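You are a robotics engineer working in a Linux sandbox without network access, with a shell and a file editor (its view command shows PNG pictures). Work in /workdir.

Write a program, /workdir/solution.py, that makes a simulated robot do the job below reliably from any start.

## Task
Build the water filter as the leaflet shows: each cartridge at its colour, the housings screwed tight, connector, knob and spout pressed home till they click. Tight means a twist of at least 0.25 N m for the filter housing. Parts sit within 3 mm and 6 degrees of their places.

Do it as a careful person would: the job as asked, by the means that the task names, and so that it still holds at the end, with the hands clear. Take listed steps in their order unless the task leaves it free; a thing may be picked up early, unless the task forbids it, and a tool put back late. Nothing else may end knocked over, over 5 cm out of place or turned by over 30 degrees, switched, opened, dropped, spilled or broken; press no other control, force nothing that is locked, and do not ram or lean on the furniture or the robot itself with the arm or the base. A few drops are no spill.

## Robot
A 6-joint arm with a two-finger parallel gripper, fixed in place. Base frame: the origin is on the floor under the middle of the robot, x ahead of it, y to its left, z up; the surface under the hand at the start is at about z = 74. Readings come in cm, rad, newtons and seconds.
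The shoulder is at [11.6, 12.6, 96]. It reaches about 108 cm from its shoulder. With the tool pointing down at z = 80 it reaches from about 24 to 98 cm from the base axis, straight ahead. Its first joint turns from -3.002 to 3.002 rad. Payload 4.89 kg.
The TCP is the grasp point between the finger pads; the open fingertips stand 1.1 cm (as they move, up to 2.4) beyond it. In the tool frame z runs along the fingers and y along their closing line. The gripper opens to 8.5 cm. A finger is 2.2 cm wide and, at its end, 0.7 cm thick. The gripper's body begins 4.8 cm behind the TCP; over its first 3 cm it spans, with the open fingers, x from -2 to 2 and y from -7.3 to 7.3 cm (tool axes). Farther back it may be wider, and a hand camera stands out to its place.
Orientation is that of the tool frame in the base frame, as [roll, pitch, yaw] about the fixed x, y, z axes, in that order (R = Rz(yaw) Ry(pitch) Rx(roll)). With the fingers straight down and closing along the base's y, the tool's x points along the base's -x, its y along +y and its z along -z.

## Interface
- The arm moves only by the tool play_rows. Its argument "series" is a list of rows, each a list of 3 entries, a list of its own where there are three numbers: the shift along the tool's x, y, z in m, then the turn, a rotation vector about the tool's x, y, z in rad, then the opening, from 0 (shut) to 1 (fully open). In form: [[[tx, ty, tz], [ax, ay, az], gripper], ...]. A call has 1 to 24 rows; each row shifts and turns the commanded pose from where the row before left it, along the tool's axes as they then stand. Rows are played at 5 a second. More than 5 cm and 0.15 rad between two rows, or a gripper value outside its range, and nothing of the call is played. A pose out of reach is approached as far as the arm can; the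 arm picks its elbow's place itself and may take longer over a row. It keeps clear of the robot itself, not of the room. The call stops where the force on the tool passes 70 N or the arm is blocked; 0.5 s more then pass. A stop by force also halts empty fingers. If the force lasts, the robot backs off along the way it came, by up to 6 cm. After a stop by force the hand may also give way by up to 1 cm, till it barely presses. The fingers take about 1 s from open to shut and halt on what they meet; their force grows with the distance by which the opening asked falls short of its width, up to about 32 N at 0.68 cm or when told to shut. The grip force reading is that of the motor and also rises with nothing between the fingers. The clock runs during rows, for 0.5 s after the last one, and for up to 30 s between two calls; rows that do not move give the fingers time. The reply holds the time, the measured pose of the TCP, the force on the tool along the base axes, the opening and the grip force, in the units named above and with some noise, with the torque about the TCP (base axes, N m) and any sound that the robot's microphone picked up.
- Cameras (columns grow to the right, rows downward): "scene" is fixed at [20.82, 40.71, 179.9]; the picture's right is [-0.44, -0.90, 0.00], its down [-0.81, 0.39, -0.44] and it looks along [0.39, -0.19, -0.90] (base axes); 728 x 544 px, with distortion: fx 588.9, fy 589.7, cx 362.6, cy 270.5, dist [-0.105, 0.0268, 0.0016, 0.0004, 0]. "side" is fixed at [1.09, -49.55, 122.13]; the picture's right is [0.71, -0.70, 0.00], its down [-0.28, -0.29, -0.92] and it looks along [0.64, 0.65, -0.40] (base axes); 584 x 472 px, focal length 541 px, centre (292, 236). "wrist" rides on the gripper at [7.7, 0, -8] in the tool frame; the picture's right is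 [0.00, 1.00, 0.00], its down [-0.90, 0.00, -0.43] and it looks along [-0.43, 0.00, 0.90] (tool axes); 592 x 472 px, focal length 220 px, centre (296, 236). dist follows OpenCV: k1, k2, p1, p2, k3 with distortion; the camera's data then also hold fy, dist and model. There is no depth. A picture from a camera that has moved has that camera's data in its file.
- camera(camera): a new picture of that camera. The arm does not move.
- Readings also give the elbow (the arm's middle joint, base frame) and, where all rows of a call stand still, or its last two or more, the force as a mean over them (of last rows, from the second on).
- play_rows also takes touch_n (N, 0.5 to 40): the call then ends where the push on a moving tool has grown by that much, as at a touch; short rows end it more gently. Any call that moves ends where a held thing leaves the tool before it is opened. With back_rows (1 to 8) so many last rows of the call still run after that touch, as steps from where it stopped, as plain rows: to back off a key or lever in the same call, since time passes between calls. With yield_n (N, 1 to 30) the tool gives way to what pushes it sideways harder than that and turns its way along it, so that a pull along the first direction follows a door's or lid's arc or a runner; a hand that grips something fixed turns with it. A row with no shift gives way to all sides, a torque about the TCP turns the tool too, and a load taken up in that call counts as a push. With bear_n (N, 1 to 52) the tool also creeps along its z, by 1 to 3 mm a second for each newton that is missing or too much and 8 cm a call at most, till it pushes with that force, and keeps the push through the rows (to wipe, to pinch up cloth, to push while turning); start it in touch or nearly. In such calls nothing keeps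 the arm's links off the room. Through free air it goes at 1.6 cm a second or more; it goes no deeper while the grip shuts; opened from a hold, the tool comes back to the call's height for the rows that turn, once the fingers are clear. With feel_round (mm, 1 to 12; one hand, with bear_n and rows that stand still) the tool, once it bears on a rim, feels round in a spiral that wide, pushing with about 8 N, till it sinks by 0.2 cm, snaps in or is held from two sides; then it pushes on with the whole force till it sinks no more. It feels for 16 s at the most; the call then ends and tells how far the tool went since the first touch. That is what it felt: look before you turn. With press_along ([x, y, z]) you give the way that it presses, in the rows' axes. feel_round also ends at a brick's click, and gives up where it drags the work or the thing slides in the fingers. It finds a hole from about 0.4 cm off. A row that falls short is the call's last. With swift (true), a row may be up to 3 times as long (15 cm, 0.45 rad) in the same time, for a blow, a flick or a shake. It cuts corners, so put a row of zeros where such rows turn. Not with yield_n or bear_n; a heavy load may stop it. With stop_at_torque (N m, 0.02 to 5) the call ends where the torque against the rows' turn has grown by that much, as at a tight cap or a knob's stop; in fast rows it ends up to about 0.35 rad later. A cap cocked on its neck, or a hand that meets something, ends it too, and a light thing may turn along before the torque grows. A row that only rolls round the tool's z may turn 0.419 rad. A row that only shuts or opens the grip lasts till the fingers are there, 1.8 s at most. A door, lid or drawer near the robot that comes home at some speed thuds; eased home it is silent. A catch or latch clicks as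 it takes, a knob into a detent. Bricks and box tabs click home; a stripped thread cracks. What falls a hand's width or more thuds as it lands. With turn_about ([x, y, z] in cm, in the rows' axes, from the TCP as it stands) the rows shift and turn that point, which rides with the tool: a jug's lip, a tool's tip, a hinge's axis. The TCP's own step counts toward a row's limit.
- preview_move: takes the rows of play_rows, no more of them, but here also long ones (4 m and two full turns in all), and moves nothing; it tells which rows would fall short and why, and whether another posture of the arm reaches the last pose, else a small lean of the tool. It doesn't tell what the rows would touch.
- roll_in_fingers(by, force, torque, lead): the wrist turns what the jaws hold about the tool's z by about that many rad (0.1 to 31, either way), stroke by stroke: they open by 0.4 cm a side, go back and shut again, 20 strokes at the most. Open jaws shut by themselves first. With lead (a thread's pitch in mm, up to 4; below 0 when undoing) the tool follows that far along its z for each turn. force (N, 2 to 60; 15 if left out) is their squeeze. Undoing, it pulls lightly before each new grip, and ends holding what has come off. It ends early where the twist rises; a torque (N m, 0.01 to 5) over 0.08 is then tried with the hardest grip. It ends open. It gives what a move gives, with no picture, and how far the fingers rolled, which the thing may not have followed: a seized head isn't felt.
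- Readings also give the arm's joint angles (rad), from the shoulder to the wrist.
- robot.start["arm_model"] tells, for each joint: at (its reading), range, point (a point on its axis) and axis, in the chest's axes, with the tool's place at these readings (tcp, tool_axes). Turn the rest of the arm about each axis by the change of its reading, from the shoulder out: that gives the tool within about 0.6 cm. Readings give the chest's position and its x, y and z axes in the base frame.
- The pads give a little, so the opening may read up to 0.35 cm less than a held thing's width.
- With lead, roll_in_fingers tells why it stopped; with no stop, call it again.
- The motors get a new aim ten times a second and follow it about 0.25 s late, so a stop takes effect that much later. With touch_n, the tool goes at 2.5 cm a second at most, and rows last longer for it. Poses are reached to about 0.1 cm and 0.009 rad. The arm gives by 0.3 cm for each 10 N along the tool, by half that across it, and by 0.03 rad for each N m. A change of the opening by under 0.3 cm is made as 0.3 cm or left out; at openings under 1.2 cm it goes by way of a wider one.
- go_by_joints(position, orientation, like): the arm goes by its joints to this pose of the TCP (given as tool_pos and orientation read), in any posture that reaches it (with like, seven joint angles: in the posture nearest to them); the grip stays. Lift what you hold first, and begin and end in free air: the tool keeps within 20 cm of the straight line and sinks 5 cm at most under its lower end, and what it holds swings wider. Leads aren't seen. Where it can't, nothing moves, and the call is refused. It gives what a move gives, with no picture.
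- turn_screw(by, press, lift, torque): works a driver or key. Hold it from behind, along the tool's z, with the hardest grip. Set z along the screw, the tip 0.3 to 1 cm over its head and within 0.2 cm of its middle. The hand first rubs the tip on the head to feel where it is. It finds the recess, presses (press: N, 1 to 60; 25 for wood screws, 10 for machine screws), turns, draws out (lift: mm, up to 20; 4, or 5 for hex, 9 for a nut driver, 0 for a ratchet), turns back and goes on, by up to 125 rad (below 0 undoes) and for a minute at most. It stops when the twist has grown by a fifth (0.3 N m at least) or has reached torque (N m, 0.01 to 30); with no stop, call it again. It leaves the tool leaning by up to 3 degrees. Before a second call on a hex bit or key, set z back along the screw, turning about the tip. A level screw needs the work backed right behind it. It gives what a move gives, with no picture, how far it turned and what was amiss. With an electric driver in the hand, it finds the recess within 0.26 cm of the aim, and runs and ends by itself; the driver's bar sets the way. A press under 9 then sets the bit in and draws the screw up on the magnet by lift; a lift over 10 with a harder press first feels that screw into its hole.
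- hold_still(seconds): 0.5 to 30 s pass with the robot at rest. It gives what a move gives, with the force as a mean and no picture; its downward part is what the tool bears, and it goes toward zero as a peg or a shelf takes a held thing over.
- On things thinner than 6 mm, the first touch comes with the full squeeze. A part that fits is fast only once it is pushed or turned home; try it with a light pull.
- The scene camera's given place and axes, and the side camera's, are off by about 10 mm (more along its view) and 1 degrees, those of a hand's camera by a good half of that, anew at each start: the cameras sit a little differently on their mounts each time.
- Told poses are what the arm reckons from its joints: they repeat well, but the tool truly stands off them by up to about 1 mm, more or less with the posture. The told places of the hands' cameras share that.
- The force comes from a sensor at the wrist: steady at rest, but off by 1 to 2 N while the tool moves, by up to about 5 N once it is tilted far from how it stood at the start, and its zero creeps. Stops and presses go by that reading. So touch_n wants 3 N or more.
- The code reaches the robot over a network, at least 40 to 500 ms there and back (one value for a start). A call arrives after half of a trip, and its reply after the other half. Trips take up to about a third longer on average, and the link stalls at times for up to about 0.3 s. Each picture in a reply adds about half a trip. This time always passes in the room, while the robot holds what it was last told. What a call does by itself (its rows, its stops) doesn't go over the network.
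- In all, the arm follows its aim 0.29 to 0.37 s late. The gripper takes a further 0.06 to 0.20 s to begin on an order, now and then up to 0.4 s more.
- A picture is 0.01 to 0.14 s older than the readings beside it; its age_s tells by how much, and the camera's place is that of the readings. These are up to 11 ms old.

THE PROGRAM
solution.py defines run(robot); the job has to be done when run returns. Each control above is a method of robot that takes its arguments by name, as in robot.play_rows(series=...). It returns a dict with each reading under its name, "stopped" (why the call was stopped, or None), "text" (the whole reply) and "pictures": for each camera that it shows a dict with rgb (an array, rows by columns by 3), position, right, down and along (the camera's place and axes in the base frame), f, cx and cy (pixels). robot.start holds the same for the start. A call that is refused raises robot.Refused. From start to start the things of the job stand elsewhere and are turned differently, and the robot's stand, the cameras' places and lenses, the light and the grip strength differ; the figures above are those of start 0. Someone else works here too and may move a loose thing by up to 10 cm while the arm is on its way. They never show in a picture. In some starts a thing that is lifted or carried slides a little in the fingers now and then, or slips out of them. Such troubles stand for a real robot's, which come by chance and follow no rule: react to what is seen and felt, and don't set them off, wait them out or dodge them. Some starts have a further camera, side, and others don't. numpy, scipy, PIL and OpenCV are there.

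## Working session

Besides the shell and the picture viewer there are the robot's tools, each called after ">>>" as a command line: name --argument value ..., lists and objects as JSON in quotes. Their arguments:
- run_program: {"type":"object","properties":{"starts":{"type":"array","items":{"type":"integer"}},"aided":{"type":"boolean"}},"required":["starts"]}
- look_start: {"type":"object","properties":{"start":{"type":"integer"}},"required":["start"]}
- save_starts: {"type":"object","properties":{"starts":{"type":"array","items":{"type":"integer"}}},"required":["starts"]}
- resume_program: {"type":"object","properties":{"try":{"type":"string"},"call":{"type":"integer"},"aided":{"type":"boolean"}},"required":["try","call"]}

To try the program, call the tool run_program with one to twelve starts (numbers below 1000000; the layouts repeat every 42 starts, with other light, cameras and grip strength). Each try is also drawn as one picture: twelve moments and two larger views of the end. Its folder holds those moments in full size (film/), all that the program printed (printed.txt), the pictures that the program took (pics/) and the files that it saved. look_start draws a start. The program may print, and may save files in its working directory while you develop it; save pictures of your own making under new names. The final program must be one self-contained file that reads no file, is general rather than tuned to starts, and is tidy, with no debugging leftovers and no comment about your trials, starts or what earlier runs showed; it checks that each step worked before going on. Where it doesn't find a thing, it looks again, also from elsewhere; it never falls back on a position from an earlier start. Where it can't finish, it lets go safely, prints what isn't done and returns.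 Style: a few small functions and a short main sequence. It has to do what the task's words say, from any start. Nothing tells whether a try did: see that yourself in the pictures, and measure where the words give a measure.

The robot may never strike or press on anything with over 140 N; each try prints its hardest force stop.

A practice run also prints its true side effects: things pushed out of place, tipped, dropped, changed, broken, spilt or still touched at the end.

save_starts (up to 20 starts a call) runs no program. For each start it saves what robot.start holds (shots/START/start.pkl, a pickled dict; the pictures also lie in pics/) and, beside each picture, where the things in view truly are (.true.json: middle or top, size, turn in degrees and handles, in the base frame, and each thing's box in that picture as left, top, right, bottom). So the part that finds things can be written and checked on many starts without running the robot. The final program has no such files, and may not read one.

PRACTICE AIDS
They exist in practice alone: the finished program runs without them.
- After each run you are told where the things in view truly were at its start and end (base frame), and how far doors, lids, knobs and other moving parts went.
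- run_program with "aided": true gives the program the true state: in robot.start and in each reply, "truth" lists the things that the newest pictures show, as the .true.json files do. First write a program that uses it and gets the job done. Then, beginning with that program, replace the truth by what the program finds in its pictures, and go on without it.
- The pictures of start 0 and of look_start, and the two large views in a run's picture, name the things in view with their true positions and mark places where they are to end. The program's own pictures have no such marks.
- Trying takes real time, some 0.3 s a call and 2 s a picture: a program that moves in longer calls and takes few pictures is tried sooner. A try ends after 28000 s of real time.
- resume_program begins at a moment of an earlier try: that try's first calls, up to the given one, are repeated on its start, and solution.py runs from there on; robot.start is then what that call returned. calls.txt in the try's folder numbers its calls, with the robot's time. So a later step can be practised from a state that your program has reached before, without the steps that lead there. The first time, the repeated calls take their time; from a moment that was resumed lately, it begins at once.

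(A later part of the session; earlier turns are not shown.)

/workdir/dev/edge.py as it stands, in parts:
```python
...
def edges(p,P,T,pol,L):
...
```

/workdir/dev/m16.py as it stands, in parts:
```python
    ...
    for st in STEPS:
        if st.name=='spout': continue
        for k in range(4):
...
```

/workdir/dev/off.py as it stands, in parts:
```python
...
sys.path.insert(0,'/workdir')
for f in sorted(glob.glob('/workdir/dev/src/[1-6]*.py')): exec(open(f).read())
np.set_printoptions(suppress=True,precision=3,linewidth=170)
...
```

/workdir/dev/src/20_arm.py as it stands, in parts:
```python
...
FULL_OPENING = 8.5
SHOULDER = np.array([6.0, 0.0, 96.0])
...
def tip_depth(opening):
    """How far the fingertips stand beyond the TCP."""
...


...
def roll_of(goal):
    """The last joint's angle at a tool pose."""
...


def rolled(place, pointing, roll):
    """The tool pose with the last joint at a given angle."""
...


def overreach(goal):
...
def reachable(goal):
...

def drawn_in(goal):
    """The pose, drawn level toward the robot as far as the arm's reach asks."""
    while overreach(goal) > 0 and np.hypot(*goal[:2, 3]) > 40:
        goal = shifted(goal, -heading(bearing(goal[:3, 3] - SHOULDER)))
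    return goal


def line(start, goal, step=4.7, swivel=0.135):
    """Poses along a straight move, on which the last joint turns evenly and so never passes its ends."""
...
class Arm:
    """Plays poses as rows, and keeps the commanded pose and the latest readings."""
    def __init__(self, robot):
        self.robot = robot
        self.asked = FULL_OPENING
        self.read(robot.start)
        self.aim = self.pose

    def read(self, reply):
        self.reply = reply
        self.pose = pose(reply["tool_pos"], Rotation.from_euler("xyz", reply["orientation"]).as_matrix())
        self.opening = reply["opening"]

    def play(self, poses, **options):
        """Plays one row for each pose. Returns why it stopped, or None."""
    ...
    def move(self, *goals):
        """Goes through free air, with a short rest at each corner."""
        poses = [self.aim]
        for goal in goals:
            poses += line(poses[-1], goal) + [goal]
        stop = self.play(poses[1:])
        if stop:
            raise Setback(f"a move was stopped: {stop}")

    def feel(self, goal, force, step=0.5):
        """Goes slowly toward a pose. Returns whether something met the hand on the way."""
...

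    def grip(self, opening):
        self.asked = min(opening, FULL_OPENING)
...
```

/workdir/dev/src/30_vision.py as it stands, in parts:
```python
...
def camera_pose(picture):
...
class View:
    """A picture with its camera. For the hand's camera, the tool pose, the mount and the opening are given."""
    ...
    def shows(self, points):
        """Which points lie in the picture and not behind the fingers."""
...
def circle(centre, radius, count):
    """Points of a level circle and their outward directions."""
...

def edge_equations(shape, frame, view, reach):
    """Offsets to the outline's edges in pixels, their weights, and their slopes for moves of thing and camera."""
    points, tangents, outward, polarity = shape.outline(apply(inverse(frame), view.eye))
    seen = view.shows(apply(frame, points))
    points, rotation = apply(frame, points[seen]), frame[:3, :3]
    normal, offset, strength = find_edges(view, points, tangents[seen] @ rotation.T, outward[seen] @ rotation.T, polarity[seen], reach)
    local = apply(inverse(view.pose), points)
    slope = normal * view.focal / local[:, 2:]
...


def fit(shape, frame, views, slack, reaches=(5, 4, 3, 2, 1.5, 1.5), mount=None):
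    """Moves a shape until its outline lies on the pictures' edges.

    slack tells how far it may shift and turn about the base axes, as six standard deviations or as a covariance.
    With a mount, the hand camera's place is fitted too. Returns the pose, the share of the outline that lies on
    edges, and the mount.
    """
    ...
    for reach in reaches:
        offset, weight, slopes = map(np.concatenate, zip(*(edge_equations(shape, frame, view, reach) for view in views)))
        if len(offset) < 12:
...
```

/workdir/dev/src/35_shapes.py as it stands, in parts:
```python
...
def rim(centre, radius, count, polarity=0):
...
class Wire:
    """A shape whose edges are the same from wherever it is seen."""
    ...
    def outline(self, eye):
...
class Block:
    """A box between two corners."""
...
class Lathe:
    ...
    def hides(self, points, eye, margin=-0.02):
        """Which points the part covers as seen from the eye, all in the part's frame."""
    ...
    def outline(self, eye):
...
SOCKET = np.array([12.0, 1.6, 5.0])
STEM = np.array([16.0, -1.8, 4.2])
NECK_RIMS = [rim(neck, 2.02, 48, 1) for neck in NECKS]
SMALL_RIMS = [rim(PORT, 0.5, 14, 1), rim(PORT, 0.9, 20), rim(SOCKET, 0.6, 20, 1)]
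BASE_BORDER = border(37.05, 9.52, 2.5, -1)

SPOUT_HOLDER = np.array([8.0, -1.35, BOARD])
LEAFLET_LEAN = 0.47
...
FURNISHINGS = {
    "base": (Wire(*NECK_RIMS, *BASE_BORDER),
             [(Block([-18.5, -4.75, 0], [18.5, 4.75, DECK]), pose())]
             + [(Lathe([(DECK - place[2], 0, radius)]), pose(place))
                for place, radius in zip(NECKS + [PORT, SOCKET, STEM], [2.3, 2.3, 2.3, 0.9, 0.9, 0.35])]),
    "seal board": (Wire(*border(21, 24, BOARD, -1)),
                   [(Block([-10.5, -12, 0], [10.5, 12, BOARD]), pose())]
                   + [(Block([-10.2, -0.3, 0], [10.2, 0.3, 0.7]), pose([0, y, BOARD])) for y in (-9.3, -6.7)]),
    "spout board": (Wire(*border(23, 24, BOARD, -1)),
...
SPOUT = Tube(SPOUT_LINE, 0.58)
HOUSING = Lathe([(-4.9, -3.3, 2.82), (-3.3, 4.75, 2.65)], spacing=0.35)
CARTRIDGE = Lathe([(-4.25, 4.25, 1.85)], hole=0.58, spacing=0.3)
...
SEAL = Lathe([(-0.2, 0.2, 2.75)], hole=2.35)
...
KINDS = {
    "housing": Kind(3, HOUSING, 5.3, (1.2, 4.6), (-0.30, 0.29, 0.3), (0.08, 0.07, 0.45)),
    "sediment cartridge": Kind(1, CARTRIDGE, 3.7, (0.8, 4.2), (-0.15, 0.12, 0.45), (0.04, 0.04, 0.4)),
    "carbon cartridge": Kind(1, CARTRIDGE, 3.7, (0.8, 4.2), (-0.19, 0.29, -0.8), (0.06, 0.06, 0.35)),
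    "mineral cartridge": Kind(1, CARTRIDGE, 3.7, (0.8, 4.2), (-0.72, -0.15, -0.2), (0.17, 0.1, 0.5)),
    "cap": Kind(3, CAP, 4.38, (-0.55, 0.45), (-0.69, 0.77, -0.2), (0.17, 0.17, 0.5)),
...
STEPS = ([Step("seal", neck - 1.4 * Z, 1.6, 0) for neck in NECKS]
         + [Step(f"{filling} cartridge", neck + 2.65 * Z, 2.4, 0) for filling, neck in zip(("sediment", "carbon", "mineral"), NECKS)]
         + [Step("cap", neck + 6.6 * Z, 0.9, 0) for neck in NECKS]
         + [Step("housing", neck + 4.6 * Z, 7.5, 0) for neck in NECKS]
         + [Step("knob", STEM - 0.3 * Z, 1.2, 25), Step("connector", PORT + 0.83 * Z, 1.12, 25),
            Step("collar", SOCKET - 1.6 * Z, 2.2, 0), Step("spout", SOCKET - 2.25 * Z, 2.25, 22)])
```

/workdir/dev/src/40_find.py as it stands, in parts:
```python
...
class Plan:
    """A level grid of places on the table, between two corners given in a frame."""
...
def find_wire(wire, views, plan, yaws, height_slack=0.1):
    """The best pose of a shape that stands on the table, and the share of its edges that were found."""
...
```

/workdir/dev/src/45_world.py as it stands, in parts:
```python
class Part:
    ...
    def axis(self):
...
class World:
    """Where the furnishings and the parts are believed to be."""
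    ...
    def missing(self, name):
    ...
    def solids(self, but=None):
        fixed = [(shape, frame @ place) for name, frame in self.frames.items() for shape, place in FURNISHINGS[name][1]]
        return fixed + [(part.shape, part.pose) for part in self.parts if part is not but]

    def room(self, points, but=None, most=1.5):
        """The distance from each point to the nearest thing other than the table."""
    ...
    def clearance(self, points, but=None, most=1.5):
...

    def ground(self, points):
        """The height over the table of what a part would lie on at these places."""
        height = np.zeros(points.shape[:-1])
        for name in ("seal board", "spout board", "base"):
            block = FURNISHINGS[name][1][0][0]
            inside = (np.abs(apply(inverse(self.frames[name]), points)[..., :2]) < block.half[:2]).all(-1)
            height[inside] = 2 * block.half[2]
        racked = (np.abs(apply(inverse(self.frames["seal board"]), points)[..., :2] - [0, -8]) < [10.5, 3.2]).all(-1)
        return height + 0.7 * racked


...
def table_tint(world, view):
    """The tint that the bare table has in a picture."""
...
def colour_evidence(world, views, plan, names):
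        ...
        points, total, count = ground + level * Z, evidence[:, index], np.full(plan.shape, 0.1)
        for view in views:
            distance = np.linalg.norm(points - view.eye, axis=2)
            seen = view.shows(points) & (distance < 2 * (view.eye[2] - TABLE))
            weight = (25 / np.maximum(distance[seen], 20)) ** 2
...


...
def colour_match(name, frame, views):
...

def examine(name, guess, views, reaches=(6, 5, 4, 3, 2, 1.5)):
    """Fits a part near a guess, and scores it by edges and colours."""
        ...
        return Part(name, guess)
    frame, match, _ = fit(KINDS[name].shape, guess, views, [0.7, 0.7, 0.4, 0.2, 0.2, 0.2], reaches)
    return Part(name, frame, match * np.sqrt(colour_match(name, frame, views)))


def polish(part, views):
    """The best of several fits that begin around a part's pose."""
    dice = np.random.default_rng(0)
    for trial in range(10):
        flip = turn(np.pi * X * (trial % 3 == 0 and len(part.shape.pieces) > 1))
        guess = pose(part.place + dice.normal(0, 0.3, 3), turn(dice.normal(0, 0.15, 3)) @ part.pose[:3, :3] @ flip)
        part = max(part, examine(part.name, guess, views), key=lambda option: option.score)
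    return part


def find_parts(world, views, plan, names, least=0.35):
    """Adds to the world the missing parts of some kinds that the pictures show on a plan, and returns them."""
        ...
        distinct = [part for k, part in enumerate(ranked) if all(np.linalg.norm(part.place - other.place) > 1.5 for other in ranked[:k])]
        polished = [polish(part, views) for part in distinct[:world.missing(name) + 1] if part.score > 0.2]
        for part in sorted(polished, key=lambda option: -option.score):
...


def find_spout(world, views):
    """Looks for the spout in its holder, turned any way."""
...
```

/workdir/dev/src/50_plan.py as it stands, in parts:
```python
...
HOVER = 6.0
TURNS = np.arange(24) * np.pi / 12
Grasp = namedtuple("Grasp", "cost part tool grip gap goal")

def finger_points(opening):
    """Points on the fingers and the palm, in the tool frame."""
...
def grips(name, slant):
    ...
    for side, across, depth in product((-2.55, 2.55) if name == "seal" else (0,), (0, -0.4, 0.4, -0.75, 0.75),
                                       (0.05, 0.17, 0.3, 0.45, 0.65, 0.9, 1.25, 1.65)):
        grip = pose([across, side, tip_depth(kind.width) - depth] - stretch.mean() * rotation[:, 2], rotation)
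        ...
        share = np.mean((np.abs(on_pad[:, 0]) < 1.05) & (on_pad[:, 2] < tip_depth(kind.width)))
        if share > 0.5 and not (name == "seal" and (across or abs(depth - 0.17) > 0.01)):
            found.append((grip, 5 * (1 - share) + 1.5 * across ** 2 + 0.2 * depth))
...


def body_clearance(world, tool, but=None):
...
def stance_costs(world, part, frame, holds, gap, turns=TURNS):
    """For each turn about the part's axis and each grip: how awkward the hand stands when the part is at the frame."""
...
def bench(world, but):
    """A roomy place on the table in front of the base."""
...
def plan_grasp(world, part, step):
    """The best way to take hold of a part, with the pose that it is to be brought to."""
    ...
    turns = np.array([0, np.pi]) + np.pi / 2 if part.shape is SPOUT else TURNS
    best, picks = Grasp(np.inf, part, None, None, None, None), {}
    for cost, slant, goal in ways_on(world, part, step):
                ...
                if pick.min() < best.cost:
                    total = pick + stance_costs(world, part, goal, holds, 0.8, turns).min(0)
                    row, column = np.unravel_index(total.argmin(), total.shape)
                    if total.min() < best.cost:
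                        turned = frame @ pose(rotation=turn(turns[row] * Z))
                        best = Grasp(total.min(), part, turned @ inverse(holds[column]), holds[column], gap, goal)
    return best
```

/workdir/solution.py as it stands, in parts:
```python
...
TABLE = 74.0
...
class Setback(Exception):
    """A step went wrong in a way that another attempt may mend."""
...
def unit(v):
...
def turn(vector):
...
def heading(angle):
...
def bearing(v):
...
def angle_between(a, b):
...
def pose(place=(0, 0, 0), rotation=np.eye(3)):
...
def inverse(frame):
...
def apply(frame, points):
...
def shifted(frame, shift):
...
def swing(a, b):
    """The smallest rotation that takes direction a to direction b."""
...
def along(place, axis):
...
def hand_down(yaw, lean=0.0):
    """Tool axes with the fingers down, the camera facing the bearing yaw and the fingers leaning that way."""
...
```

View /workdir/pics/a.png

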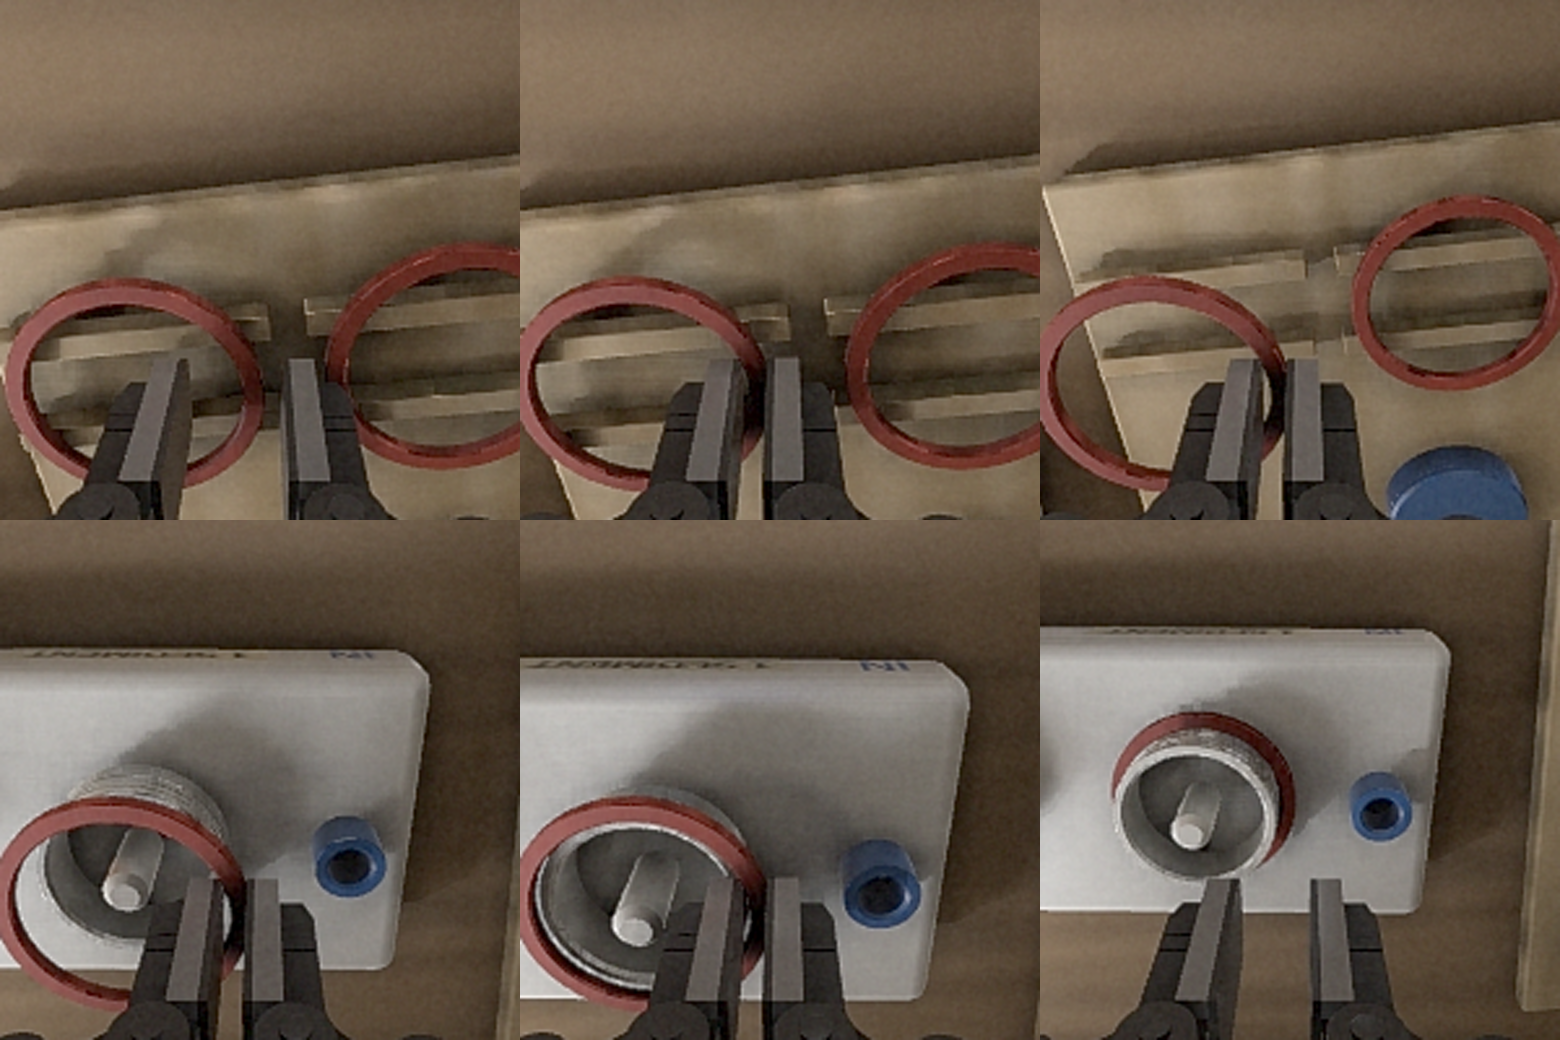

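```bash
cd /workdir/dev && python3 - <<'E'
def sub(f,a,b):
    s=open(f).read(); assert a in s,(f,a); open(f,'w').write(s.replace(a,b))
sub('src/35_shapes.py','[10.2, 0.3, 0.7]','[10.2, 0.3, 0.58]')
sub('src/35_shapes.py','"base": (Wire(*NECK_RIMS, *BASE_BORDER),','"base": (Wire(*NECK_RIMS, *SMALL_RIMS, *BASE_BORDER),')
sub('src/35_shapes.py','rim(SOCKET, 0.6, 20, 1)]','rim(SOCKET, 0.6, 20, 1), rim(STEM, 0.35, 10)]')
sub('src/35_shapes.py','HOUSING = Lathe','SPOUT_BOX = Block([-0.8, -6.3, 0], [0.8, 1.0, 16.1])\nHOUSING = Lathe')
sub('src/45_world.py','[(part.shape, part.pose) for part in self.parts if part is not but]','[(SPOUT_BOX if part.shape is SPOUT else part.shape, part.pose) for part in self.parts if part is not but]')
sub('src/50_plan.py','(0.05, 0.17, 0.3,','(0.05, 0.15, 0.3,'); sub('src/50_plan.py','abs(depth - 0.17) > 0.01','depth != 0.15')
# occlusion by known things
sub('src/30_vision.py','''def edge_equations(shape, frame, view, reach):''','''def edge_equations(shape, frame, view, reach, covers=()):''')
sub('src/30_vision.py','''    seen = view.shows(apply(frame, points))
''','''    seen = view.shows(apply(frame, points))
    for cover, place in covers:
        seen &= ~cover.hides(apply(inverse(place) @ frame, points), apply(inverse(place), view.eye))
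''')
sub('src/30_vision.py','mount=None):\n    """Moves','mount=None, covers=()):\n    """Moves')
sub('src/30_vision.py','''    With a mount, the hand camera's place is fitted too. Returns the pose, the share of the outline that lies on
    edges, and the mount.''','''    With a mount, the hand camera's place is fitted too. covers are round things, as (shape, pose), that may hide
    edges. Returns the pose, the share of the outline that lies on edges, and the mount.''')
sub('src/30_vision.py','edge_equations(shape, frame, view, reach) for view','edge_equations(shape, frame, view, reach, covers) for view')
sub('src/45_world.py','''    def ground(''','''    def covers(self, place, but=None, within=9):
        """The round things around a place."""
        return [(shape, frame) for shape, frame in self.solids(but)
                if isinstance(shape, Lathe) and np.linalg.norm(frame[:2, 3] - place[:2]) < within]

    def ground(''')
s=open('src/50_plan.py').read()
s=s.replace('"cost part tool grip gap goal")','"cost part tool grip gap goal seats")')
s=s.replace('None, None, None, None), {}','None, None, None, None, False), {}')
s=s.replace('''                    total = pick + stance_costs(world, part, goal, holds, 0.8, turns).min(0)
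''','''                    put = stance_costs(world, part, goal, holds, 0.8, turns)
                    total = pick + (put if part.shape is SPOUT else put.min(0))
''')
s=s.replace('''                        turned = frame @ pose(rotation=turn(turns[row] * Z))
                        best = Grasp(total.min(), part, turned @ inverse(holds[column]), holds[column], gap, goal)
    return best
''','''                        tool = frame @ pose(rotation=turn(turns[row] * Z)) @ inverse(holds[column])
                        spin = turns[row if part.shape is SPOUT else put[:, column].argmin()] - turns[row]
                        best = Grasp(total.min(), part, tool, inverse(tool) @ frame, gap, goal @ pose(rotation=turn(spin * Z)), cost < 10)
    return best


def way_is_clear(world, corners, points, but, margin=2.0):
    poses = corners[:1] + [step for a, b in zip(corners, corners[1:]) for step in line(a, b, 3.0, 0.25)]
    return (world.clearance(np.array([apply(tool, points) for tool in poses]), but, 3).min() > margin
            and all(reachable(tool) and body_clearance(world, tool, but) > margin for tool in poses[1:]))


def plan_way(world, start, goal, points, but):
    """The corners of a way that lifts some points of the tool frame over everything, and keeps the arm clear."""
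    front = apply(world.frames["base"], [0, -8, 0])
    for height in (12.5, 15, 18, 21, 25, 30, 36):
        ends = [drawn_in(shifted(tool, max(TABLE + height - apply(tool, points)[:, 2].min(), 0) * Z), 0.3) for tool in (start, goal)]
        middle = rolled([*front[:2], max(end[2, 3] for end in ends)], -Z, (roll_of(start) + roll_of(goal)) / 2)
        for corners in (ends, [ends[0], middle, ends[1]]):
            if way_is_clear(world, corners, points, but):
                return corners + [goal]
    raise Setback("there is no clear way")


def plan_look(world, mount, place, eye, points, but=None):
    """A tool pose that puts the camera near the eye, with the place in the upper part of its picture."""
    outward = bearing(place - SHOULDER)
    options = product((0, 0.6, -0.6, 1.2, -1.2), (0, -0.25, 0.25, 0.5, 0.75), (0, 3, 7, 12), (0, 4, 8, 13, 19))
    for swerve, lean, rise, pull in sorted(options, key=lambda o: 6 * abs(o[0]) + 4 * abs(o[1]) + o[2] + 0.8 * o[3]):
        rotation = hand_down(outward + swerve, lean)
        tool = pose(eye + rise * Z - pull * heading(outward) - rotation @ mount[:3, 3], rotation)
        right, down, depth = apply(inverse(tool @ mount), place)
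        if abs(right) < 0.75 * depth and -0.7 * depth < down < 0 and reachable(tool) and way_is_clear(world, [tool, tool], points, but, 3):
            return tool
    raise Setback("there is nowhere to look from")
''')
open('src/50_plan.py','w').write(s)
sub('src/20_arm.py','def drawn_in(goal):','def drawn_in(goal, spare=0.0):'); sub('src/20_arm.py','while overreach(goal) > 0 and','while overreach(goal) > -spare and')
sub('src/20_arm.py','goal = shifted(goal, -heading(','goal = shifted(goal, -0.4 * heading(')
sub('src/20_arm.py','''            poses += line(poses[-1], goal) + [goal]
        stop = self.play(poses[1:])
        if stop:
            raise Setback(f"a move was stopped: {stop}")
''','''            if not np.allclose(goal, poses[-1], atol=1e-3):
                poses += line(poses[-1], goal) + [goal]
        stop = self.play(poses[1:] or poses)
        if stop or np.linalg.norm(self.pose[:3, 3] - goals[-1][:3, 3]) > 0.6:
            raise Setback(f"a move fell short: {stop}")
''')
sub('src/20_arm.py','''        self.opening = reply["opening"]
''','''        self.opening = reply["opening"]
        self.clicks += "snap" in reply["text"] or "click" in reply["text"]
''')
sub('src/20_arm.py','''        self.asked = FULL_OPENING
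        self.read''','''        self.asked, self.clicks = FULL_OPENING, 0
        self.read''')
sub('src/20_arm.py','''    def grip(self''','''    def roll(self, angle, pace, **options):
        """Turns the tool about its own axis."""
        count = int(abs(angle) / pace) + 1
        return self.play([self.aim @ pose(rotation=turn(angle * k / count * Z)) for k in range(1, count + 1)], **options)

    def grip(self''')

s=open('src/45_world.py').read()
s=s.replace('''def examine(name, guess, views, reaches=(6, 5, 4, 3, 2, 1.5)):''','''def examine(name, guess, views, covers=(), slack=(0.7, 0.7, 0.4, 0.2, 0.2, 0.2), reaches=(6, 5, 4, 3, 2, 1.5)):''')
s=s.replace('''views, [0.7, 0.7, 0.4, 0.2, 0.2, 0.2], reaches)''','''views, slack, reaches, covers=covers)''')
s=s.replace('''def polish(part, views):
    """The best of several fits that begin around a part's pose."""
    dice = np.random.default_rng(0)
''','''def polish(world, part, views):
    """The best of several fits that begin around a part's pose. A part that stands on level ground is set straight."""
    dice, covers = np.random.default_rng(0), world.covers(part.place, part)
    part = examine(part.name, part.pose, views, covers)
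''').replace('''examine(part.name, guess, views), key=lambda option: option.score)
    return part
''','''examine(part.name, guess, views, covers), key=lambda option: option.score)
    if isinstance(part.shape, Lathe) and abs(part.axis[2]) > 0.96:
        heights = world.ground(circle(part.place, part.shape.radius - 0.2, 16)[0])
        ground, up = world.frames["base"][2, 3] + heights.max(), np.sign(part.axis[2]) * Z
        if abs(part.place[2] + part.shape.bottom - ground) < 0.4 and np.mean(heights == heights.max()) > 0.5:
            level = along([*part.place[:2], ground - part.shape.bottom], up)
            straight = examine(part.name, level, views, covers, (0.3, 0.3, 0.05, 0.002, 0.002, 0.002), (3, 2, 1.5))
            part = straight if straight.score > 0.88 * part.score else part
    return part
''').replace('polish(part, views) for','polish(world, part, views) for')
s=s.replace('''    for view in views:
        view.table = table_tint(world, view)
''','')
open('src/45_world.py','w').write(s)

open('src/60_look.py','w').write('''

# ---------------------------------------------------------------- looking

class Job:
    """The arm, what it holds, its camera's mount, and the world as last seen."""

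    def __init__(self, robot):
        self.robot, self.arm, self.world = robot, Arm(robot), World()
        self.mount = inverse(self.arm.pose) @ camera_pose(robot.start["pictures"]["wrist"])
        self.held, self.grip, self.surveyed = None, None, False

    def snap(self):
        reply = self.robot.camera(camera="wrist")
        self.arm.read(reply)
        view = View(reply["pictures"]["wrist"], self.arm.pose, self.mount, self.arm.opening)
        if self.held:
            self.held.pose = self.arm.pose @ self.grip
        if self.surveyed:
            view.table = table_tint(self.world, view)
        return view

    def hand_points(self):
        points = finger_points(max(self.arm.opening, self.arm.asked))[::2]
        return np.vstack([points, apply(self.grip, self.held.shape.outline(100 * X)[0][::4])]) if self.held else points

    def travel(self, goal):
        self.arm.move(*plan_way(self.world, self.arm.aim, goal, self.hand_points(), self.held))

    def look(self, place, eye):
        self.travel(plan_look(self.world, self.mount, place, eye, self.hand_points(), self.held))
        return self.snap()

    def look_round(self, place, height, offsets):
        """Pictures of a place from above it, offset by (away from the robot, to its left)."""
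        axes = turn(bearing(place - SHOULDER) * Z)
        return [self.look(place, [*place[:2], TABLE + height] + axes @ [*offset, 0]) for offset in offsets]

    def peer(self, place, rotation, distance):
        """A picture with a place in its middle, from a height at which nothing can be in the way."""
        self.arm.move(drawn_in(pose(place - rotation @ apply(self.mount, distance * Z), rotation)))
        return self.snap()


BASE_SLACK = (1, 1, 0.15, 0.003, 0.003, 0.05)


def base_guesses(job):
    """Places where the base may be: first from the start's pictures, then all along the table."""
    pictures, table = job.robot.start["pictures"], Plan(pose(TABLE * Z), (25, -60), (95, 70), 0.6)
    views = [View(pictures["wrist"], job.arm.pose, job.mount, job.arm.opening), View(pictures["scene"])]
    found = [find_wire(FURNISHINGS["base"][0], [view], table, np.arange(-2.9, 0, 0.05), 1.5) for view in views]
    return [frame[:3, 3] for frame, match in sorted(found, key=lambda f: -f[1]) if match] + [[60, y, TABLE] for y in (0, 30, -30)]


def calibrate(job, base, first):
    """Looks at the base from several sides, and so learns both its pose and how the camera sits on the hand."""
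    wire, middle, yaw = FURNISHINGS["base"][0], apply(base, [-2, 0, 4]), bearing(base[:3, 1])
    views = [first] + [job.peer(middle, hand_down(yaw + swerve, lean), 26) for swerve, lean in ((-1.57, -0.3), (0, 0.25), (1.57, -0.3))]
    near = Plan(pose([*base[:2, 3], TABLE], base[:3, :3]), (-4.4, -4.4), (4.5, 4.5), 0.4)
    seen = [find_wire(wire, [view], near, np.arange(-0.1, 0.11, 0.025), 1.5) for view in views]
    if min(match for _, match in seen) < 0.3:
        return views, 0.0
    rows = np.vstack([np.c_[np.eye(3), -view.pose[:3, :3]] for view in views] + [10 * np.eye(6)[2]])
    found = np.linalg.lstsq(rows, np.r_[np.concatenate([frame[:3, 3] for frame, _ in seen]), 10 * TABLE], rcond=None)[0]
    mount = job.mount @ pose(found[3:])
    for view in views:
        view.place(view.tool @ mount)
    base, match, mount = fit(wire, pose(found[:3], base[:3, :3]), views, BASE_SLACK, (8, 6, 5, 4, 3, 2, 1.5), mount)
    if match > 0.5:
        job.world.frames["base"], job.mount = base, mount
    return views, match


def find_base(job):
    job.arm.move(drawn_in(shifted(job.arm.aim, max(TABLE + 32 - job.arm.aim[2, 3], 0) * Z)))
    for place in base_guesses(job):
        view = job.peer(np.array([*place[:2], TABLE + 4]), hand_down(bearing(place) / 2, -0.3), 38)
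        around = Plan(pose([*place[:2], TABLE]), (-25, -30), (25, 30), 0.5)
        base, match = find_wire(FURNISHINGS["base"][0], [view], around, np.arange(-2.9, 0, 0.04), 1.5)
        if match > 0.45:
            views, match = calibrate(job, pose([*base[:2, 3], TABLE], turn(bearing(base[:3, 0]) * Z)), view)
            if match > 0.5:
                return views
    raise Setback("the filter's base was not found")


def survey(job):
    """Pictures of the whole work place from a safe height."""
    base, views = job.world.frames["base"], []
    places = [(-21, -6, -0.3), (-42, -6, -0.3)] + [(x, 12, 0) for x in (-42, -21, 0, 20, 38)] + [(x, -6, -0.3) for x in (38, 20, 0)]
    for x, y, lean in places:
        goal = drawn_in(pose(apply(base, [x, y, 24]), hand_down(bearing(base[:3, 1]), lean)))
        job.travel(goal) if job.surveyed else job.arm.move(goal)
        views.append(job.snap())
    return views


def find_furnishings(world, views):
    """Finds the boards, and the things beside them that the arm has to keep clear of."""
    regions = {"seal board": ((-50, -22), (-20, 28)), "spout board": ((20, -22), (50, 28)), "leaflet": ((-25, 5), (25, 32)),
               "basket": ((45, -22), (75, 28)), "wall": ((-85, 0), (-46, 1))}
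    for name, (low, high) in regions.items():
        frame, match = find_wire(FURNISHINGS[name][0], views, Plan(world.frames["base"], low, high, 0.4), np.arange(-0.4, 0.41, 0.025))
        if match > 0.25:
            world.frames[name] = frame
    for view in views:
        view.table = table_tint(world, view)


def find_missing(world, views, plan, least):
    find_parts(world, views, plan, [name for name in KINDS if world.missing(name) and name != "spout"], least)
    if world.missing("spout") and "spout board" in world.frames:
        spout = find_spout(world, views)
        if spout.score > 0.3:
            world.parts.append(spout)


def whole_table(world):
    return Plan(world.frames["base"], (-66, -38), (56, 42), 0.4)


def take_stock(job):
    views = find_base(job) + survey(job)
    world, rims = job.world, Wire(*NECK_RIMS, *SMALL_RIMS)
    world.frames["base"], _, job.mount = fit(rims, world.frames["base"], views, BASE_SLACK, (5, 4, 4, 3, 3, 2, 1.5, 1.5), job.mount)
    find_furnishings(world, views)
    find_missing(world, views, whole_table(world), 0.35)
    job.surveyed = True


def search_near(job, place):
    """Looks for the missing parts around a place."""
    views = job.look_round(place, 30, [(-8, 9), (2, 9), (2, -9), (-8, -9)])
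    forget_the_gone(job.world, views)
    find_missing(job.world, views, Plan(pose([*place[:2], job.world.frames["base"][2, 3]]), (-20, -20), (20, 20), 0.4), 0.45)


def search_everywhere(job):
    views = survey(job)
    find_furnishings(job.world, views)
    job.world.parts = [part for part in job.world.parts if part.fitted]
    find_missing(job.world, views, whole_table(job.world), 0.35)


def forget_the_gone(world, views, but=None):
    """Drops the loose parts that should be plain in all of the pictures but are not there. Returns them."""
    gone = []
    for part in [part for part in world.parts if not part.fitted and part is not but and part.shape is not SPOUT]:
        middle = part.place[None]
        plain = [view for view in views if view.shows(apply(part.pose, part.shape.core)).all() and np.linalg.norm(view.eye - middle) < 38
                 and world.room(np.linspace(view.eye, part.place, 40)[:-2], part).min() > 0.3]
        if len(plain) > 1 and examine(part.name, part.pose, plain, world.covers(part.place, part)).score < 0.25:
            world.parts.remove(part)
            gone.append(part)
    return gone


def inspect(job, part):
    """Looks closely at a part and its neighbours. Returns the pictures, or None where something had been moved."""
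    world = job.world
    views = job.look_round(part.place, 21 + 0.6 * (part.place[2] - TABLE) + 8 * (part.shape is SPOUT), [(-3, 7), (-3, -7)])
    seen = examine(part.name, part.pose, views) if part.shape is SPOUT else polish(world, part, views)
    gone = forget_the_gone(world, views, part)
    if seen.score > (0.3 if part.shape is SPOUT else 0.45):
        part.pose = seen.pose
    else:
        world.parts.remove(part)
        gone.append(part)
    for lost in gone:
        if world.missing(lost.name):
            search_near(job, lost.place)
    return None if gone else views


def follow_base(job, views, slack=(0.1, 0.1, 0.05, 0.001, 0.001, 0.005), reaches=(4, 3, 2, 1.5), start=None):
    """Brings the base's pose and that of the parts on it up to date. Returns whether the pictures show it there."""
    world, before = job.world, job.world.frames["base"]
    covers = [(part.shape, part.pose) for part in world.parts if part.shape is not SPOUT and np.linalg.norm(part.place - before[:3, 3]) < 25]
    base, match, _ = fit(FURNISHINGS["base"][0], before if start is None else start, views, slack, reaches, covers=covers)
    if match > 0.4:
        world.frames["base"] = base
        for part in world.parts:
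            part.pose = base @ inverse(before) @ part.pose if part.fitted else part.pose
    return match > 0.4


def refind_base(job):
    before = job.world.frames["base"]
    views = job.look_round(before[:3, 3], 36, [(-6, 10), (-6, -10)])
    base, _ = find_wire(FURNISHINGS["base"][0], views, Plan(before, (-15, -15), (15, 15), 0.4), np.arange(-0.8, 0.81, 0.025))
    if base is None or not follow_base(job, views, BASE_SLACK, start=base):
        raise Setback("the filter's base was not seen")


def follow_grip(job, view):
    """Sees how the part sits in the fingers, where it may have slid or turned."""
    part, tool = job.held, view.tool
    free = 1.0 if part.shape is SEAL else 0.15
    axes = np.kron(np.eye(2), tool[:3, :3])
    spread = np.diag(np.square([0.12, 0.12 * free, 0.1, 0.04 * free, 0.04, 0.04 * free]))
    best = examine(part.name, part.pose, [view], slack=axes @ spread @ axes.T, reaches=(7, 5, 4, 3, 2, 1.5))
    if best.score < 0.6:
        pinch = pose(apply(tool, (tip_depth(job.arm.opening) - 1) * Z), tool[:3, :3])
        for sag, twist in product((0, 0.5, 1.0), (0, -0.12, 0.12, -0.25, 0.25)):
            guess = shifted(pinch @ pose(rotation=turn(twist * Y)) @ inverse(pinch) @ part.pose, -sag * Z)
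            option = examine(part.name, guess, [view], slack=9 * axes @ spread @ axes.T, reaches=(9, 7, 5, 4, 3, 2, 1.5))
            best = option if option.score > best.score + 0.08 else best
    if best.score > 0.25:
        part.pose, job.grip = best.pose, inverse(tool) @ best.pose
''')
sub('src/45_world.py','''        for name in ("seal board", "spout board", "base"):
            block''','''        for name in [name for name in ("seal board", "spout board", "base") if name in self.frames]:
            block''')
sub('src/45_world.py','''            height[inside] = 2 * block.half[2]
        racked = (np.abs(apply(inverse(self.frames["seal board"]), points)[..., :2] - [0, -8]) < [10.5, 3.2]).all(-1)
        return height + 0.7 * racked''','''            height[inside] = 2 * block.half[2]
            if name == "seal board":
                height[inside & (np.abs(apply(inverse(self.frames[name]), points)[..., 1] + 8) < 3.2)] += RAIL
        return height''')
sub('src/35_shapes.py','SPOUT_HOLDER =','RAIL = 0.7\nSPOUT_HOLDER ='); sub('src/35_shapes.py','0.3, 0.58]','0.3, RAIL - 0.12]')

open('src/70_work.py','w').write('''

# ---------------------------------------------------------------- handling

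def choose_grasp(job, step):
    """Finds a loose part of the step's kind and a way to take it. Returns the grasp and close pictures of the part."""
    world, awkward = job.world, []
    for _ in range(8):
        loose = [part for part in world.parts if part.name == step.name and not part.fitted and part not in awkward]
        if not loose:
            if awkward and not world.missing(step.name):
                raise Setback(f"the {step.name} lies where it can't be gripped")
            search_everywhere(job)
            continue
        part = min(loose, key=lambda part: 100 * (abs(part.axis[2]) < 0.7) + np.linalg.norm(part.place - SHOULDER))
        views = inspect(job, part)
        if views:
            grasp = plan_grasp(world, part, step)
            if grasp.tool is not None:
                return grasp, views
            awkward.append(part)
    raise Setback(f"the {step.name} was not found")


def pick(job, grasp, views):
    arm, part, width = job.arm, grasp.part, KINDS[grasp.part.name].width
    arm.asked = min(width + grasp.gap, FULL_OPENING)
    job.travel(drawn_in(shifted(grasp.tool, HOVER * Z)))
    view, covers = job.snap(), job.world.covers(part.place, part)
    slack = (0.1, 0.1, 0.04, 0.01, 0.01, 0.01)
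    seen = examine(part.name, part.pose, views + [view], covers, slack, (4, 3, 2, 1.5))
    if colour_match(part.name, seen.pose, [view]) < 0.15 or examine(part.name, seen.pose, [view], covers, slack, (3, 2)).score < 0.2:
        raise Setback(f"the {part.name} is no longer there")
    change = seen.pose @ inverse(part.pose)
    goal, frame = change @ grasp.tool, change @ grasp.tool @ grasp.grip
    arm.move(shifted(goal, min(HOVER - 1, part.shape.radius * 2 + 1) * Z))
    if arm.feel(goal, 5) and np.linalg.norm(arm.pose[:3, 3] - goal[:3, 3]) > 0.3:
        raise Setback(f"the fingers met something on their way to the {part.name}")
    arm.grip(max(width - 1.2, 0))
    if abs(arm.opening - width) > 0.4:
        raise Setback(f"the fingers did not get the {part.name}")
    job.held, job.grip = part, inverse(arm.pose) @ frame
    job.grip[1, 3] = grasp.grip[1, 3]
    arm.move(shifted(arm.aim, 2.5 * Z))


def tool_for(job, frame, above=0.0):
    """The tool pose that puts the held part at a frame, or some way above it."""
    return shifted(frame @ inverse(job.grip), above * Z)


def check_hold(job):
    if job.arm.opening < KINDS[job.held.name].width - 0.4:
        raise Setback(f"the {job.held.name} slipped out of the fingers")


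def let_go(job, rise=HOVER):
    arm, part = job.arm, job.held
    part.pose = arm.pose @ job.grip
    arm.grip(KINDS[part.name].width + 0.9)
    job.held = None
    arm.move(shifted(arm.aim, 0.5 * Z), drawn_in(shifted(arm.aim, rise * Z)))


def set_down(job, goal):
    """Sets the held part on the table."""
    job.travel(tool_for(job, goal, 3))
    check_hold(job)
    follow_grip(job, job.snap())
    job.arm.move(tool_for(job, goal, 0.8))
    job.arm.feel(tool_for(job, goal, -0.6), 3, 0.2)
    let_go(job)


def fetch(job, step):
    """Ends with a part in the hand, held so that it can go to its seat. Returns the pose that it is to have there."""
    for _ in range(4):
        grasp, views = choose_grasp(job, step)
        pick(job, grasp, views)
        if grasp.seats:
            return inverse(job.world.frames["base"]) @ grasp.goal
        set_down(job, grasp.goal)
    raise Setback(f"the {step.name} could not be turned upright")


def line_up(job, step, seat):
    """Brings the held part just over its seat, by what the camera sees of both. Returns the seat's pose."""
    frames = job.world.frames
    for above in (step.lead + 5, step.lead + 1.2):
        goal = tool_for(job, frames["base"] @ seat, above)
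        job.travel(goal) if above > step.lead + 2 else job.arm.move(goal)
        check_hold(job)
        view = job.snap()
        follow_grip(job, view)
        if not follow_base(job, [view]):
            refind_base(job)
            raise Setback("the base has moved")
    goal = frames["base"] @ seat
    tool = tool_for(job, goal)
    if body_clearance(job.world, tool, job.held) < 0.2 or not reachable(tool):
        raise Setback(f"the {step.name} has turned in the fingers")
    job.arm.move(tool_for(job, goal, step.lead + 0.4))
    return goal


def short_of(job, goal):
    """How far the held part stands above a pose."""
    return (job.arm.pose @ job.grip)[2, 3] - goal[2, 3]


def feel_in(job, force, width):
    job.arm.play([job.arm.aim] * 4, bear_n=force, feel_round=width, press_along=(-job.arm.aim[2, :3]).tolist())


def insert(job, step, goal):
    """Lowers the held part into its seat, and presses it till it clicks where it is that kind."""
    arm, clicks = job.arm, job.arm.clicks
    arm.feel(tool_for(job, goal, step.lead - 0.8), 4, 0.2)
    if step.push or short_of(job, goal) > step.lead - 0.55:
        if not arm.reply["stopped"]:
            arm.feel(tool_for(job, goal), 4, 0.3)
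        feel_in(job, step.push or 6, 3)
    if not step.push and short_of(job, goal) > 0.25:
        arm.feel(shifted(arm.aim, -(short_of(job, goal) + 0.2) * Z), 4, 0.4)
    if short_of(job, goal) > 0.35 or step.push and arm.clicks == clicks:
        raise Setback(f"the {step.name} did not go home")


def drop_seal(job, goal):
    """Hooks the seal's far side over the neck, and lowers it till the inner finger nearly touches the rim."""
    outward = unit((goal[:3, 3] - tool_for(job, goal)[:3, 3]) * [1, 1, 0])
    dipped = pose(goal[:3, 3] - 0.4 * Z, turn(0.14 * np.cross(Z, outward)) @ goal[:3, :3])
    job.arm.move(tool_for(job, shifted(dipped, 0.12 * outward), 0.9))
    job.arm.feel(tool_for(job, shifted(dipped, 0.12 * outward), 0.1), 3, 0.2)
    job.arm.feel(tool_for(job, dipped, -0.15), 3, 0.1)


def screw(job, part):
    """Screws a housing down stroke by stroke, till the twist says that it is tight."""
    arm, width = job.arm, KINDS["housing"].width
    height, rested = part.place[2] + 4.0, part.place[2]
    for _ in range(9):
        arm.asked = width + 1.0
        arm.move(rolled([*part.place[:2], height], -Z, roll_of(arm.aim)))
        arm.roll(-2.8 - roll_of(arm.aim), 0.41)
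        arm.grip(0)
        stop = arm.roll(5.6, 0.35, bear_n=6, stop_at_torque=0.2)
        height = arm.pose[2, 3]
        if stop:
            tighten(job)
            break
        arm.grip(width + 1.0)
    arm.grip(width + 1.0)
    part.pose = shifted(part.pose, -0.9 * Z)


def tighten(job):
    job.arm.roll(1.0, 0.06, bear_n=12, stop_at_torque=0.2)


def confirm(job, step, part):
    """Checks with the camera that a part sits at its place, and then counts it as fitted."""
    world, views = job.world, [job.snap()]
    home = pose(apply(world.frames["base"], step.home - 0.9 * Z * (step.name == "housing")), swing(part.axis, Z) @ part.pose[:3, :3])
    for _ in range(2):
        seen = examine(part.name, home, views, world.covers(home[:3, 3], part), (0.15, 0.15, 0.3, 0.06, 0.06, 0.06))
        if seen.score > 0.3 and np.linalg.norm(seen.place - home[:3, 3]) < 0.35 and angle_between(seen.axis, Z) < 0.1:
            part.pose, part.fitted = home, True
            return
        part.pose = home
        views = job.look_round(home[:3, 3], 20 + step.home[2], [(-7, 8), (-7, -8)]) if len(views) == 1 else views
    part.pose = seen.pose
    raise Setback(f"the {step.name} does not sit right")


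def fit_part(job, step):
    seat = fetch(job, step)
    part = job.held
    if step.name == "seal":
        drop_seal(job, line_up(job, step._replace(lead=0.3), seat))
    else:
        insert(job, step, line_up(job, step, seat))
    if step.name == "housing":
        let_go(job, 0.5)
        part.pose = pose(apply(job.world.frames["base"], step.home))
        screw(job, part)
        job.arm.move(shifted(job.arm.aim, HOVER * Z))
    else:
        let_go(job)
    confirm(job, step, part)


def recover(job):
    """Frees the hand after a setback: what it still holds goes on the bench, and what it lost is looked for."""
    arm, part, place = job.arm, job.held, job.arm.pose[:3, 3].copy()
    if part and arm.opening < KINDS[part.name].width - 0.4:
        job.held = None
        job.world.parts.remove(part)
    if not job.held:
        arm.grip(arm.opening + 1.0)
    arm.move(drawn_in(shifted(arm.aim, 3 * Z)))
    if job.held:
        rotation = swing((arm.pose @ job.grip)[:3, 2], Z) @ (arm.pose @ job.grip)[:3, :3]
        set_down(job, pose(bench(job.world, part) - part.shape.bottom * Z, rotation))
    elif part:
        search_near(job, np.array([*place[:2], TABLE]))


def persist(job, step):
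    for attempt in range(6):
        try:
            if attempt:
                recover(job)
            return fit_part(job, step)
        except Setback as setback:
            reason = setback
    raise reason


def run(robot):
    job, left = Job(robot), list(STEPS)
    try:
        take_stock(job)
        while left:
            persist(job, left[0])
            left.pop(0)
        job.travel(pose(apply(job.world.frames["base"], [0, -12, 30]), hand_down(0)))
    except (Setback, robot.Refused) as reason:
        print(f"Stopped because {reason}. Not done: {', '.join(step.name for step in left)}.")
''')
E
cat > hooks.py <<'E'


import pickle, time, traceback, functools
np.set_printoptions(suppress=True, linewidth=200)
LOG=open('log.txt','w'); JOB=[None]; SHOT=[0]; TAG=['']
def fmt(x):
    if isinstance(x,np.ndarray): return '['+' '.join(f'{v:.2f}' for v in x.ravel())+']'
    return f'{x:.2f}' if isinstance(x,(float,np.floating)) else str(x)
def log(*a): print(*map(fmt,a),file=LOG,flush=True)
def now(): return JOB[0].arm.reply['t']
def loc(p): return apply(inverse(JOB[0].world.frames['base']),p)
def deg(a,b): return float(np.degrees(angle_between(a,b)))
TRUE={'housing':'filter housing','seal':'housing seal','spout':'filter spout'}
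def true_of(part):
    L=[t for t in JOB[0].arm.reply.get('truth') or [] if TRUE.get(part.name,part.name) in t['name']]
    if not L: return ''
    c=apply(part.pose,[0,-2.8,8]) if part.name=='spout' else part.place
    t=min(L,key=lambda t:np.linalg.norm(np.array(t['centre'])-c))
    return 'err'+fmt((c-t['centre'])@JOB[0].world.frames['base'][:3,:3])+f" t{deg(part.axis,Z):.0f}/{t['tilt']}"
def wrap(name,after=None,before=None,cls=None):
    f=getattr(cls,name) if cls else globals()[name]
    @functools.wraps(f)
    def g(*a,**k):
        old=TAG[0]
        if not cls: TAG[0]=name
        pre=before(*a,**k) if before else None
        try: r=f(*a,**k)
        except Setback as e:
            if not getattr(e,'told',0): e.told=1; log(now(),'SETBACK',name,e); print(int(now()),str(e)[:70])
            raise
        finally: TAG[0]=old
        if after: after(r,pre,*a,**k)
        return r
    setattr(cls,name,g) if cls else globals().__setitem__(name,g)
def saved(v,pre,job):
    SHOT[0]+=1; p=dict(job.arm.reply['pictures']['wrist']); p['rgb']=cv2.imencode('.png',p['rgb'])[1]
    w=job.world
    pickle.dump(dict(pic=p,mount=job.mount,tool=job.arm.pose,opening=job.arm.opening,truth=job.arm.reply.get('truth'),new=1,t=now(),frames=w.frames,
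        parts=[(q.name,q.pose,q.fitted) for q in w.parts],held=job.held and (w.parts.index(job.held),job.grip)),open(f'v{SHOT[0]:03d}_{TAG[0]}.pkl','wb'))
def played(r,pre,arm,poses,**k):
    if k or r:
        p=arm.reply; extra=[l[:150] for l in p['text'].split('\n') if l and not l.startswith(('t:','tool_pos','orient','contact','wrist_t','opening','gripper_f','joint','elbow','chest','mean f'))]
        log('   ',p['t'],TAG[0],*[f'{a[:5]}={b}' for a,b in k.items() if a!='press_along'],'at',loc(arm.pose[:3,3]),'F',np.array(p['contact_force']),'Tz',p['wrist_torque'][2],'w',p['opening'],*extra)
wrap('__init__',lambda r,p,job,robot:JOB.__setitem__(0,job),cls=Job); wrap('snap',saved,cls=Job); wrap('play',played,cls=Arm)
wrap('calibrate',lambda r,p,job,*a:log(now(),'cal',r[1],job.mount[:3,3]))
wrap('take_stock',lambda r,p,job:log(now(),'stock',job.mount[:3,3],list(job.world.frames),*[f'{q.name[:4]}{q.score:.2f}' for q in job.world.parts]))
wrap('inspect',lambda r,p,job,part:log(now(),f'#{SHOT[0]} inspect',part.name,bool(r),loc(part.place),'moved',part.place-p,true_of(part)),lambda job,part:part.place.copy())
wrap('plan_grasp',lambda g,p,w,part,st:log(now(),'grasp',round(time.process_time()-p),'s cost',g.cost,*([] if g.tool is None else ['slant',np.degrees(np.arctan2(g.grip[0,2],-g.grip[2,2])),'lean',deg(g.tool[:3,2],-Z),'gap',g.gap,'seats',g.seats,'roll',roll_of(g.tool)])),lambda *a:time.process_time())
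wrap('pick',lambda r,p,job,g,v:log(now(),'picked w',job.arm.opening,job.grip[:3,3]-g.grip[:3,3]))
SCORE=[0]
def ex(name,guess,views,*a,_f=examine,**k):
    r=_f(name,guess,views,*a,**k); SCORE.append(r); return r
examine=ex
def fg(r,p,job,view): log(now(),f'#{SHOT[0]} inhand',max(q.score for q in SCORE[p[1]:]),job.grip[:3,3]-p[0][:3,3],'deg',deg(job.grip[:3,2],p[0][:3,2]),true_of(job.held))
wrap('follow_grip',fg,lambda job,view:(job.grip.copy(),len(SCORE)))
MATCH=[0]
def ft(*a,_f=fit,**k):
    r=_f(*a,**k); MATCH[0]=r[1]; return r
fit=ft
wrap('follow_base',lambda r,p,job,*a,**k:log(now(),'base',float(MATCH[0]),(inverse(p)@job.world.frames['base'])[:3,3],np.degrees(bearing((inverse(p)@job.world.frames['base'])[:3,0]))),lambda job,*a,**k:job.world.frames['base'])
wrap('insert',lambda r,p,job,st,goal:log(now(),'inserted short',short_of(job,goal),((job.arm.pose@job.grip)[:3,3]-goal[:3,3])[:2]))
wrap('confirm',lambda r,p,job,st,part:log(now(),f'#{SHOT[0]} CONFIRMED',st.name,SCORE[-1].score,loc(SCORE[-1].place)-st.home,'deg',deg(SCORE[-1].axis,Z),true_of(part)))
for n in ('find_base','survey','search_near','search_everywhere','refind_base','recover','set_down','screw','drop_seal','line_up','let_go','choose_grasp','fetch'):
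    wrap(n,None,(lambda n:lambda *a,**k:log(now(),n) if n not in('choose_grasp','fetch','let_go','line_up') else None)(n))
_run=run
def run(robot):
    try: _run(robot); print('end',int(now()),'cpu',int(time.process_time()))
    except Exception: log(traceback.format_exc()); print(traceback.format_exc()[-600:])
E
cat > x1.py <<'E'
def tighten(job):
    a=job.arm
    for k in range(14):
        if roll_of(a.aim)>2.85:
            a.grip(6.3); a.roll(-3,.41); a.grip(0)
        a.roll(.12,.06,bear_n=12); a.play([a.aim]*3)
        log('   twist',roll_of(a.pose),a.reply['wrist_torque'][2],np.array(a.reply['contact_force']),a.pose[2,3],[(t['centre'],t['yaw']) for t in a.reply.get('truth',[]) if 'base' in t['name']],a.reply['text'][-60:].replace('\n',' ') if 'heard' in a.reply['text'] else '')
        if abs(a.reply['wrist_torque'][2])>.7: break
E
cat > mk.sh <<'E'
#!/bin/bash
# mk.sh [experiment]: dev build with logging hooks
cd /workdir; cat dev/src/*.py $@ dev/hooks.py > solution.py; python3 -c "import ast;ast.parse(open('solution.py').read())"; python3 -m pyflakes solution.py 2>/dev/null | head
E
sed -i 's#src/\[1-6\]\*.py#src/*.py#' off.py; cd ..; dev/mk.sh dev/x1.py; wc solution.py; cd dev; rm /tmp/p1*.pkl; sed -i "s/done=np.linalg.norm.*/done=g.seats/; s/if st.name=='spout': continue/pass/" m16.py; ./par.sh m16.py 131 132
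```

```text
 1465  9030 74419 solution.py
131 63 mine:up c11 b-20 l20 | hous:up c15 b50 l41 | conn:seat c11 b-42 l51 | spou:seat c9 b50 l46
132 69 cap:seat c4 b10 l10 | hous:up c16 b-50 l42 | hous:up c17 b-57 l37 | hous:lie c19 b-90 l6 | hous:up c14 b-35 l55 | conn:lie c17 b-90 l4 | conn:seat c8 b-42 l48 | coll:seat c5 b0 l25 | spou:seat c9 b-50 l54
```

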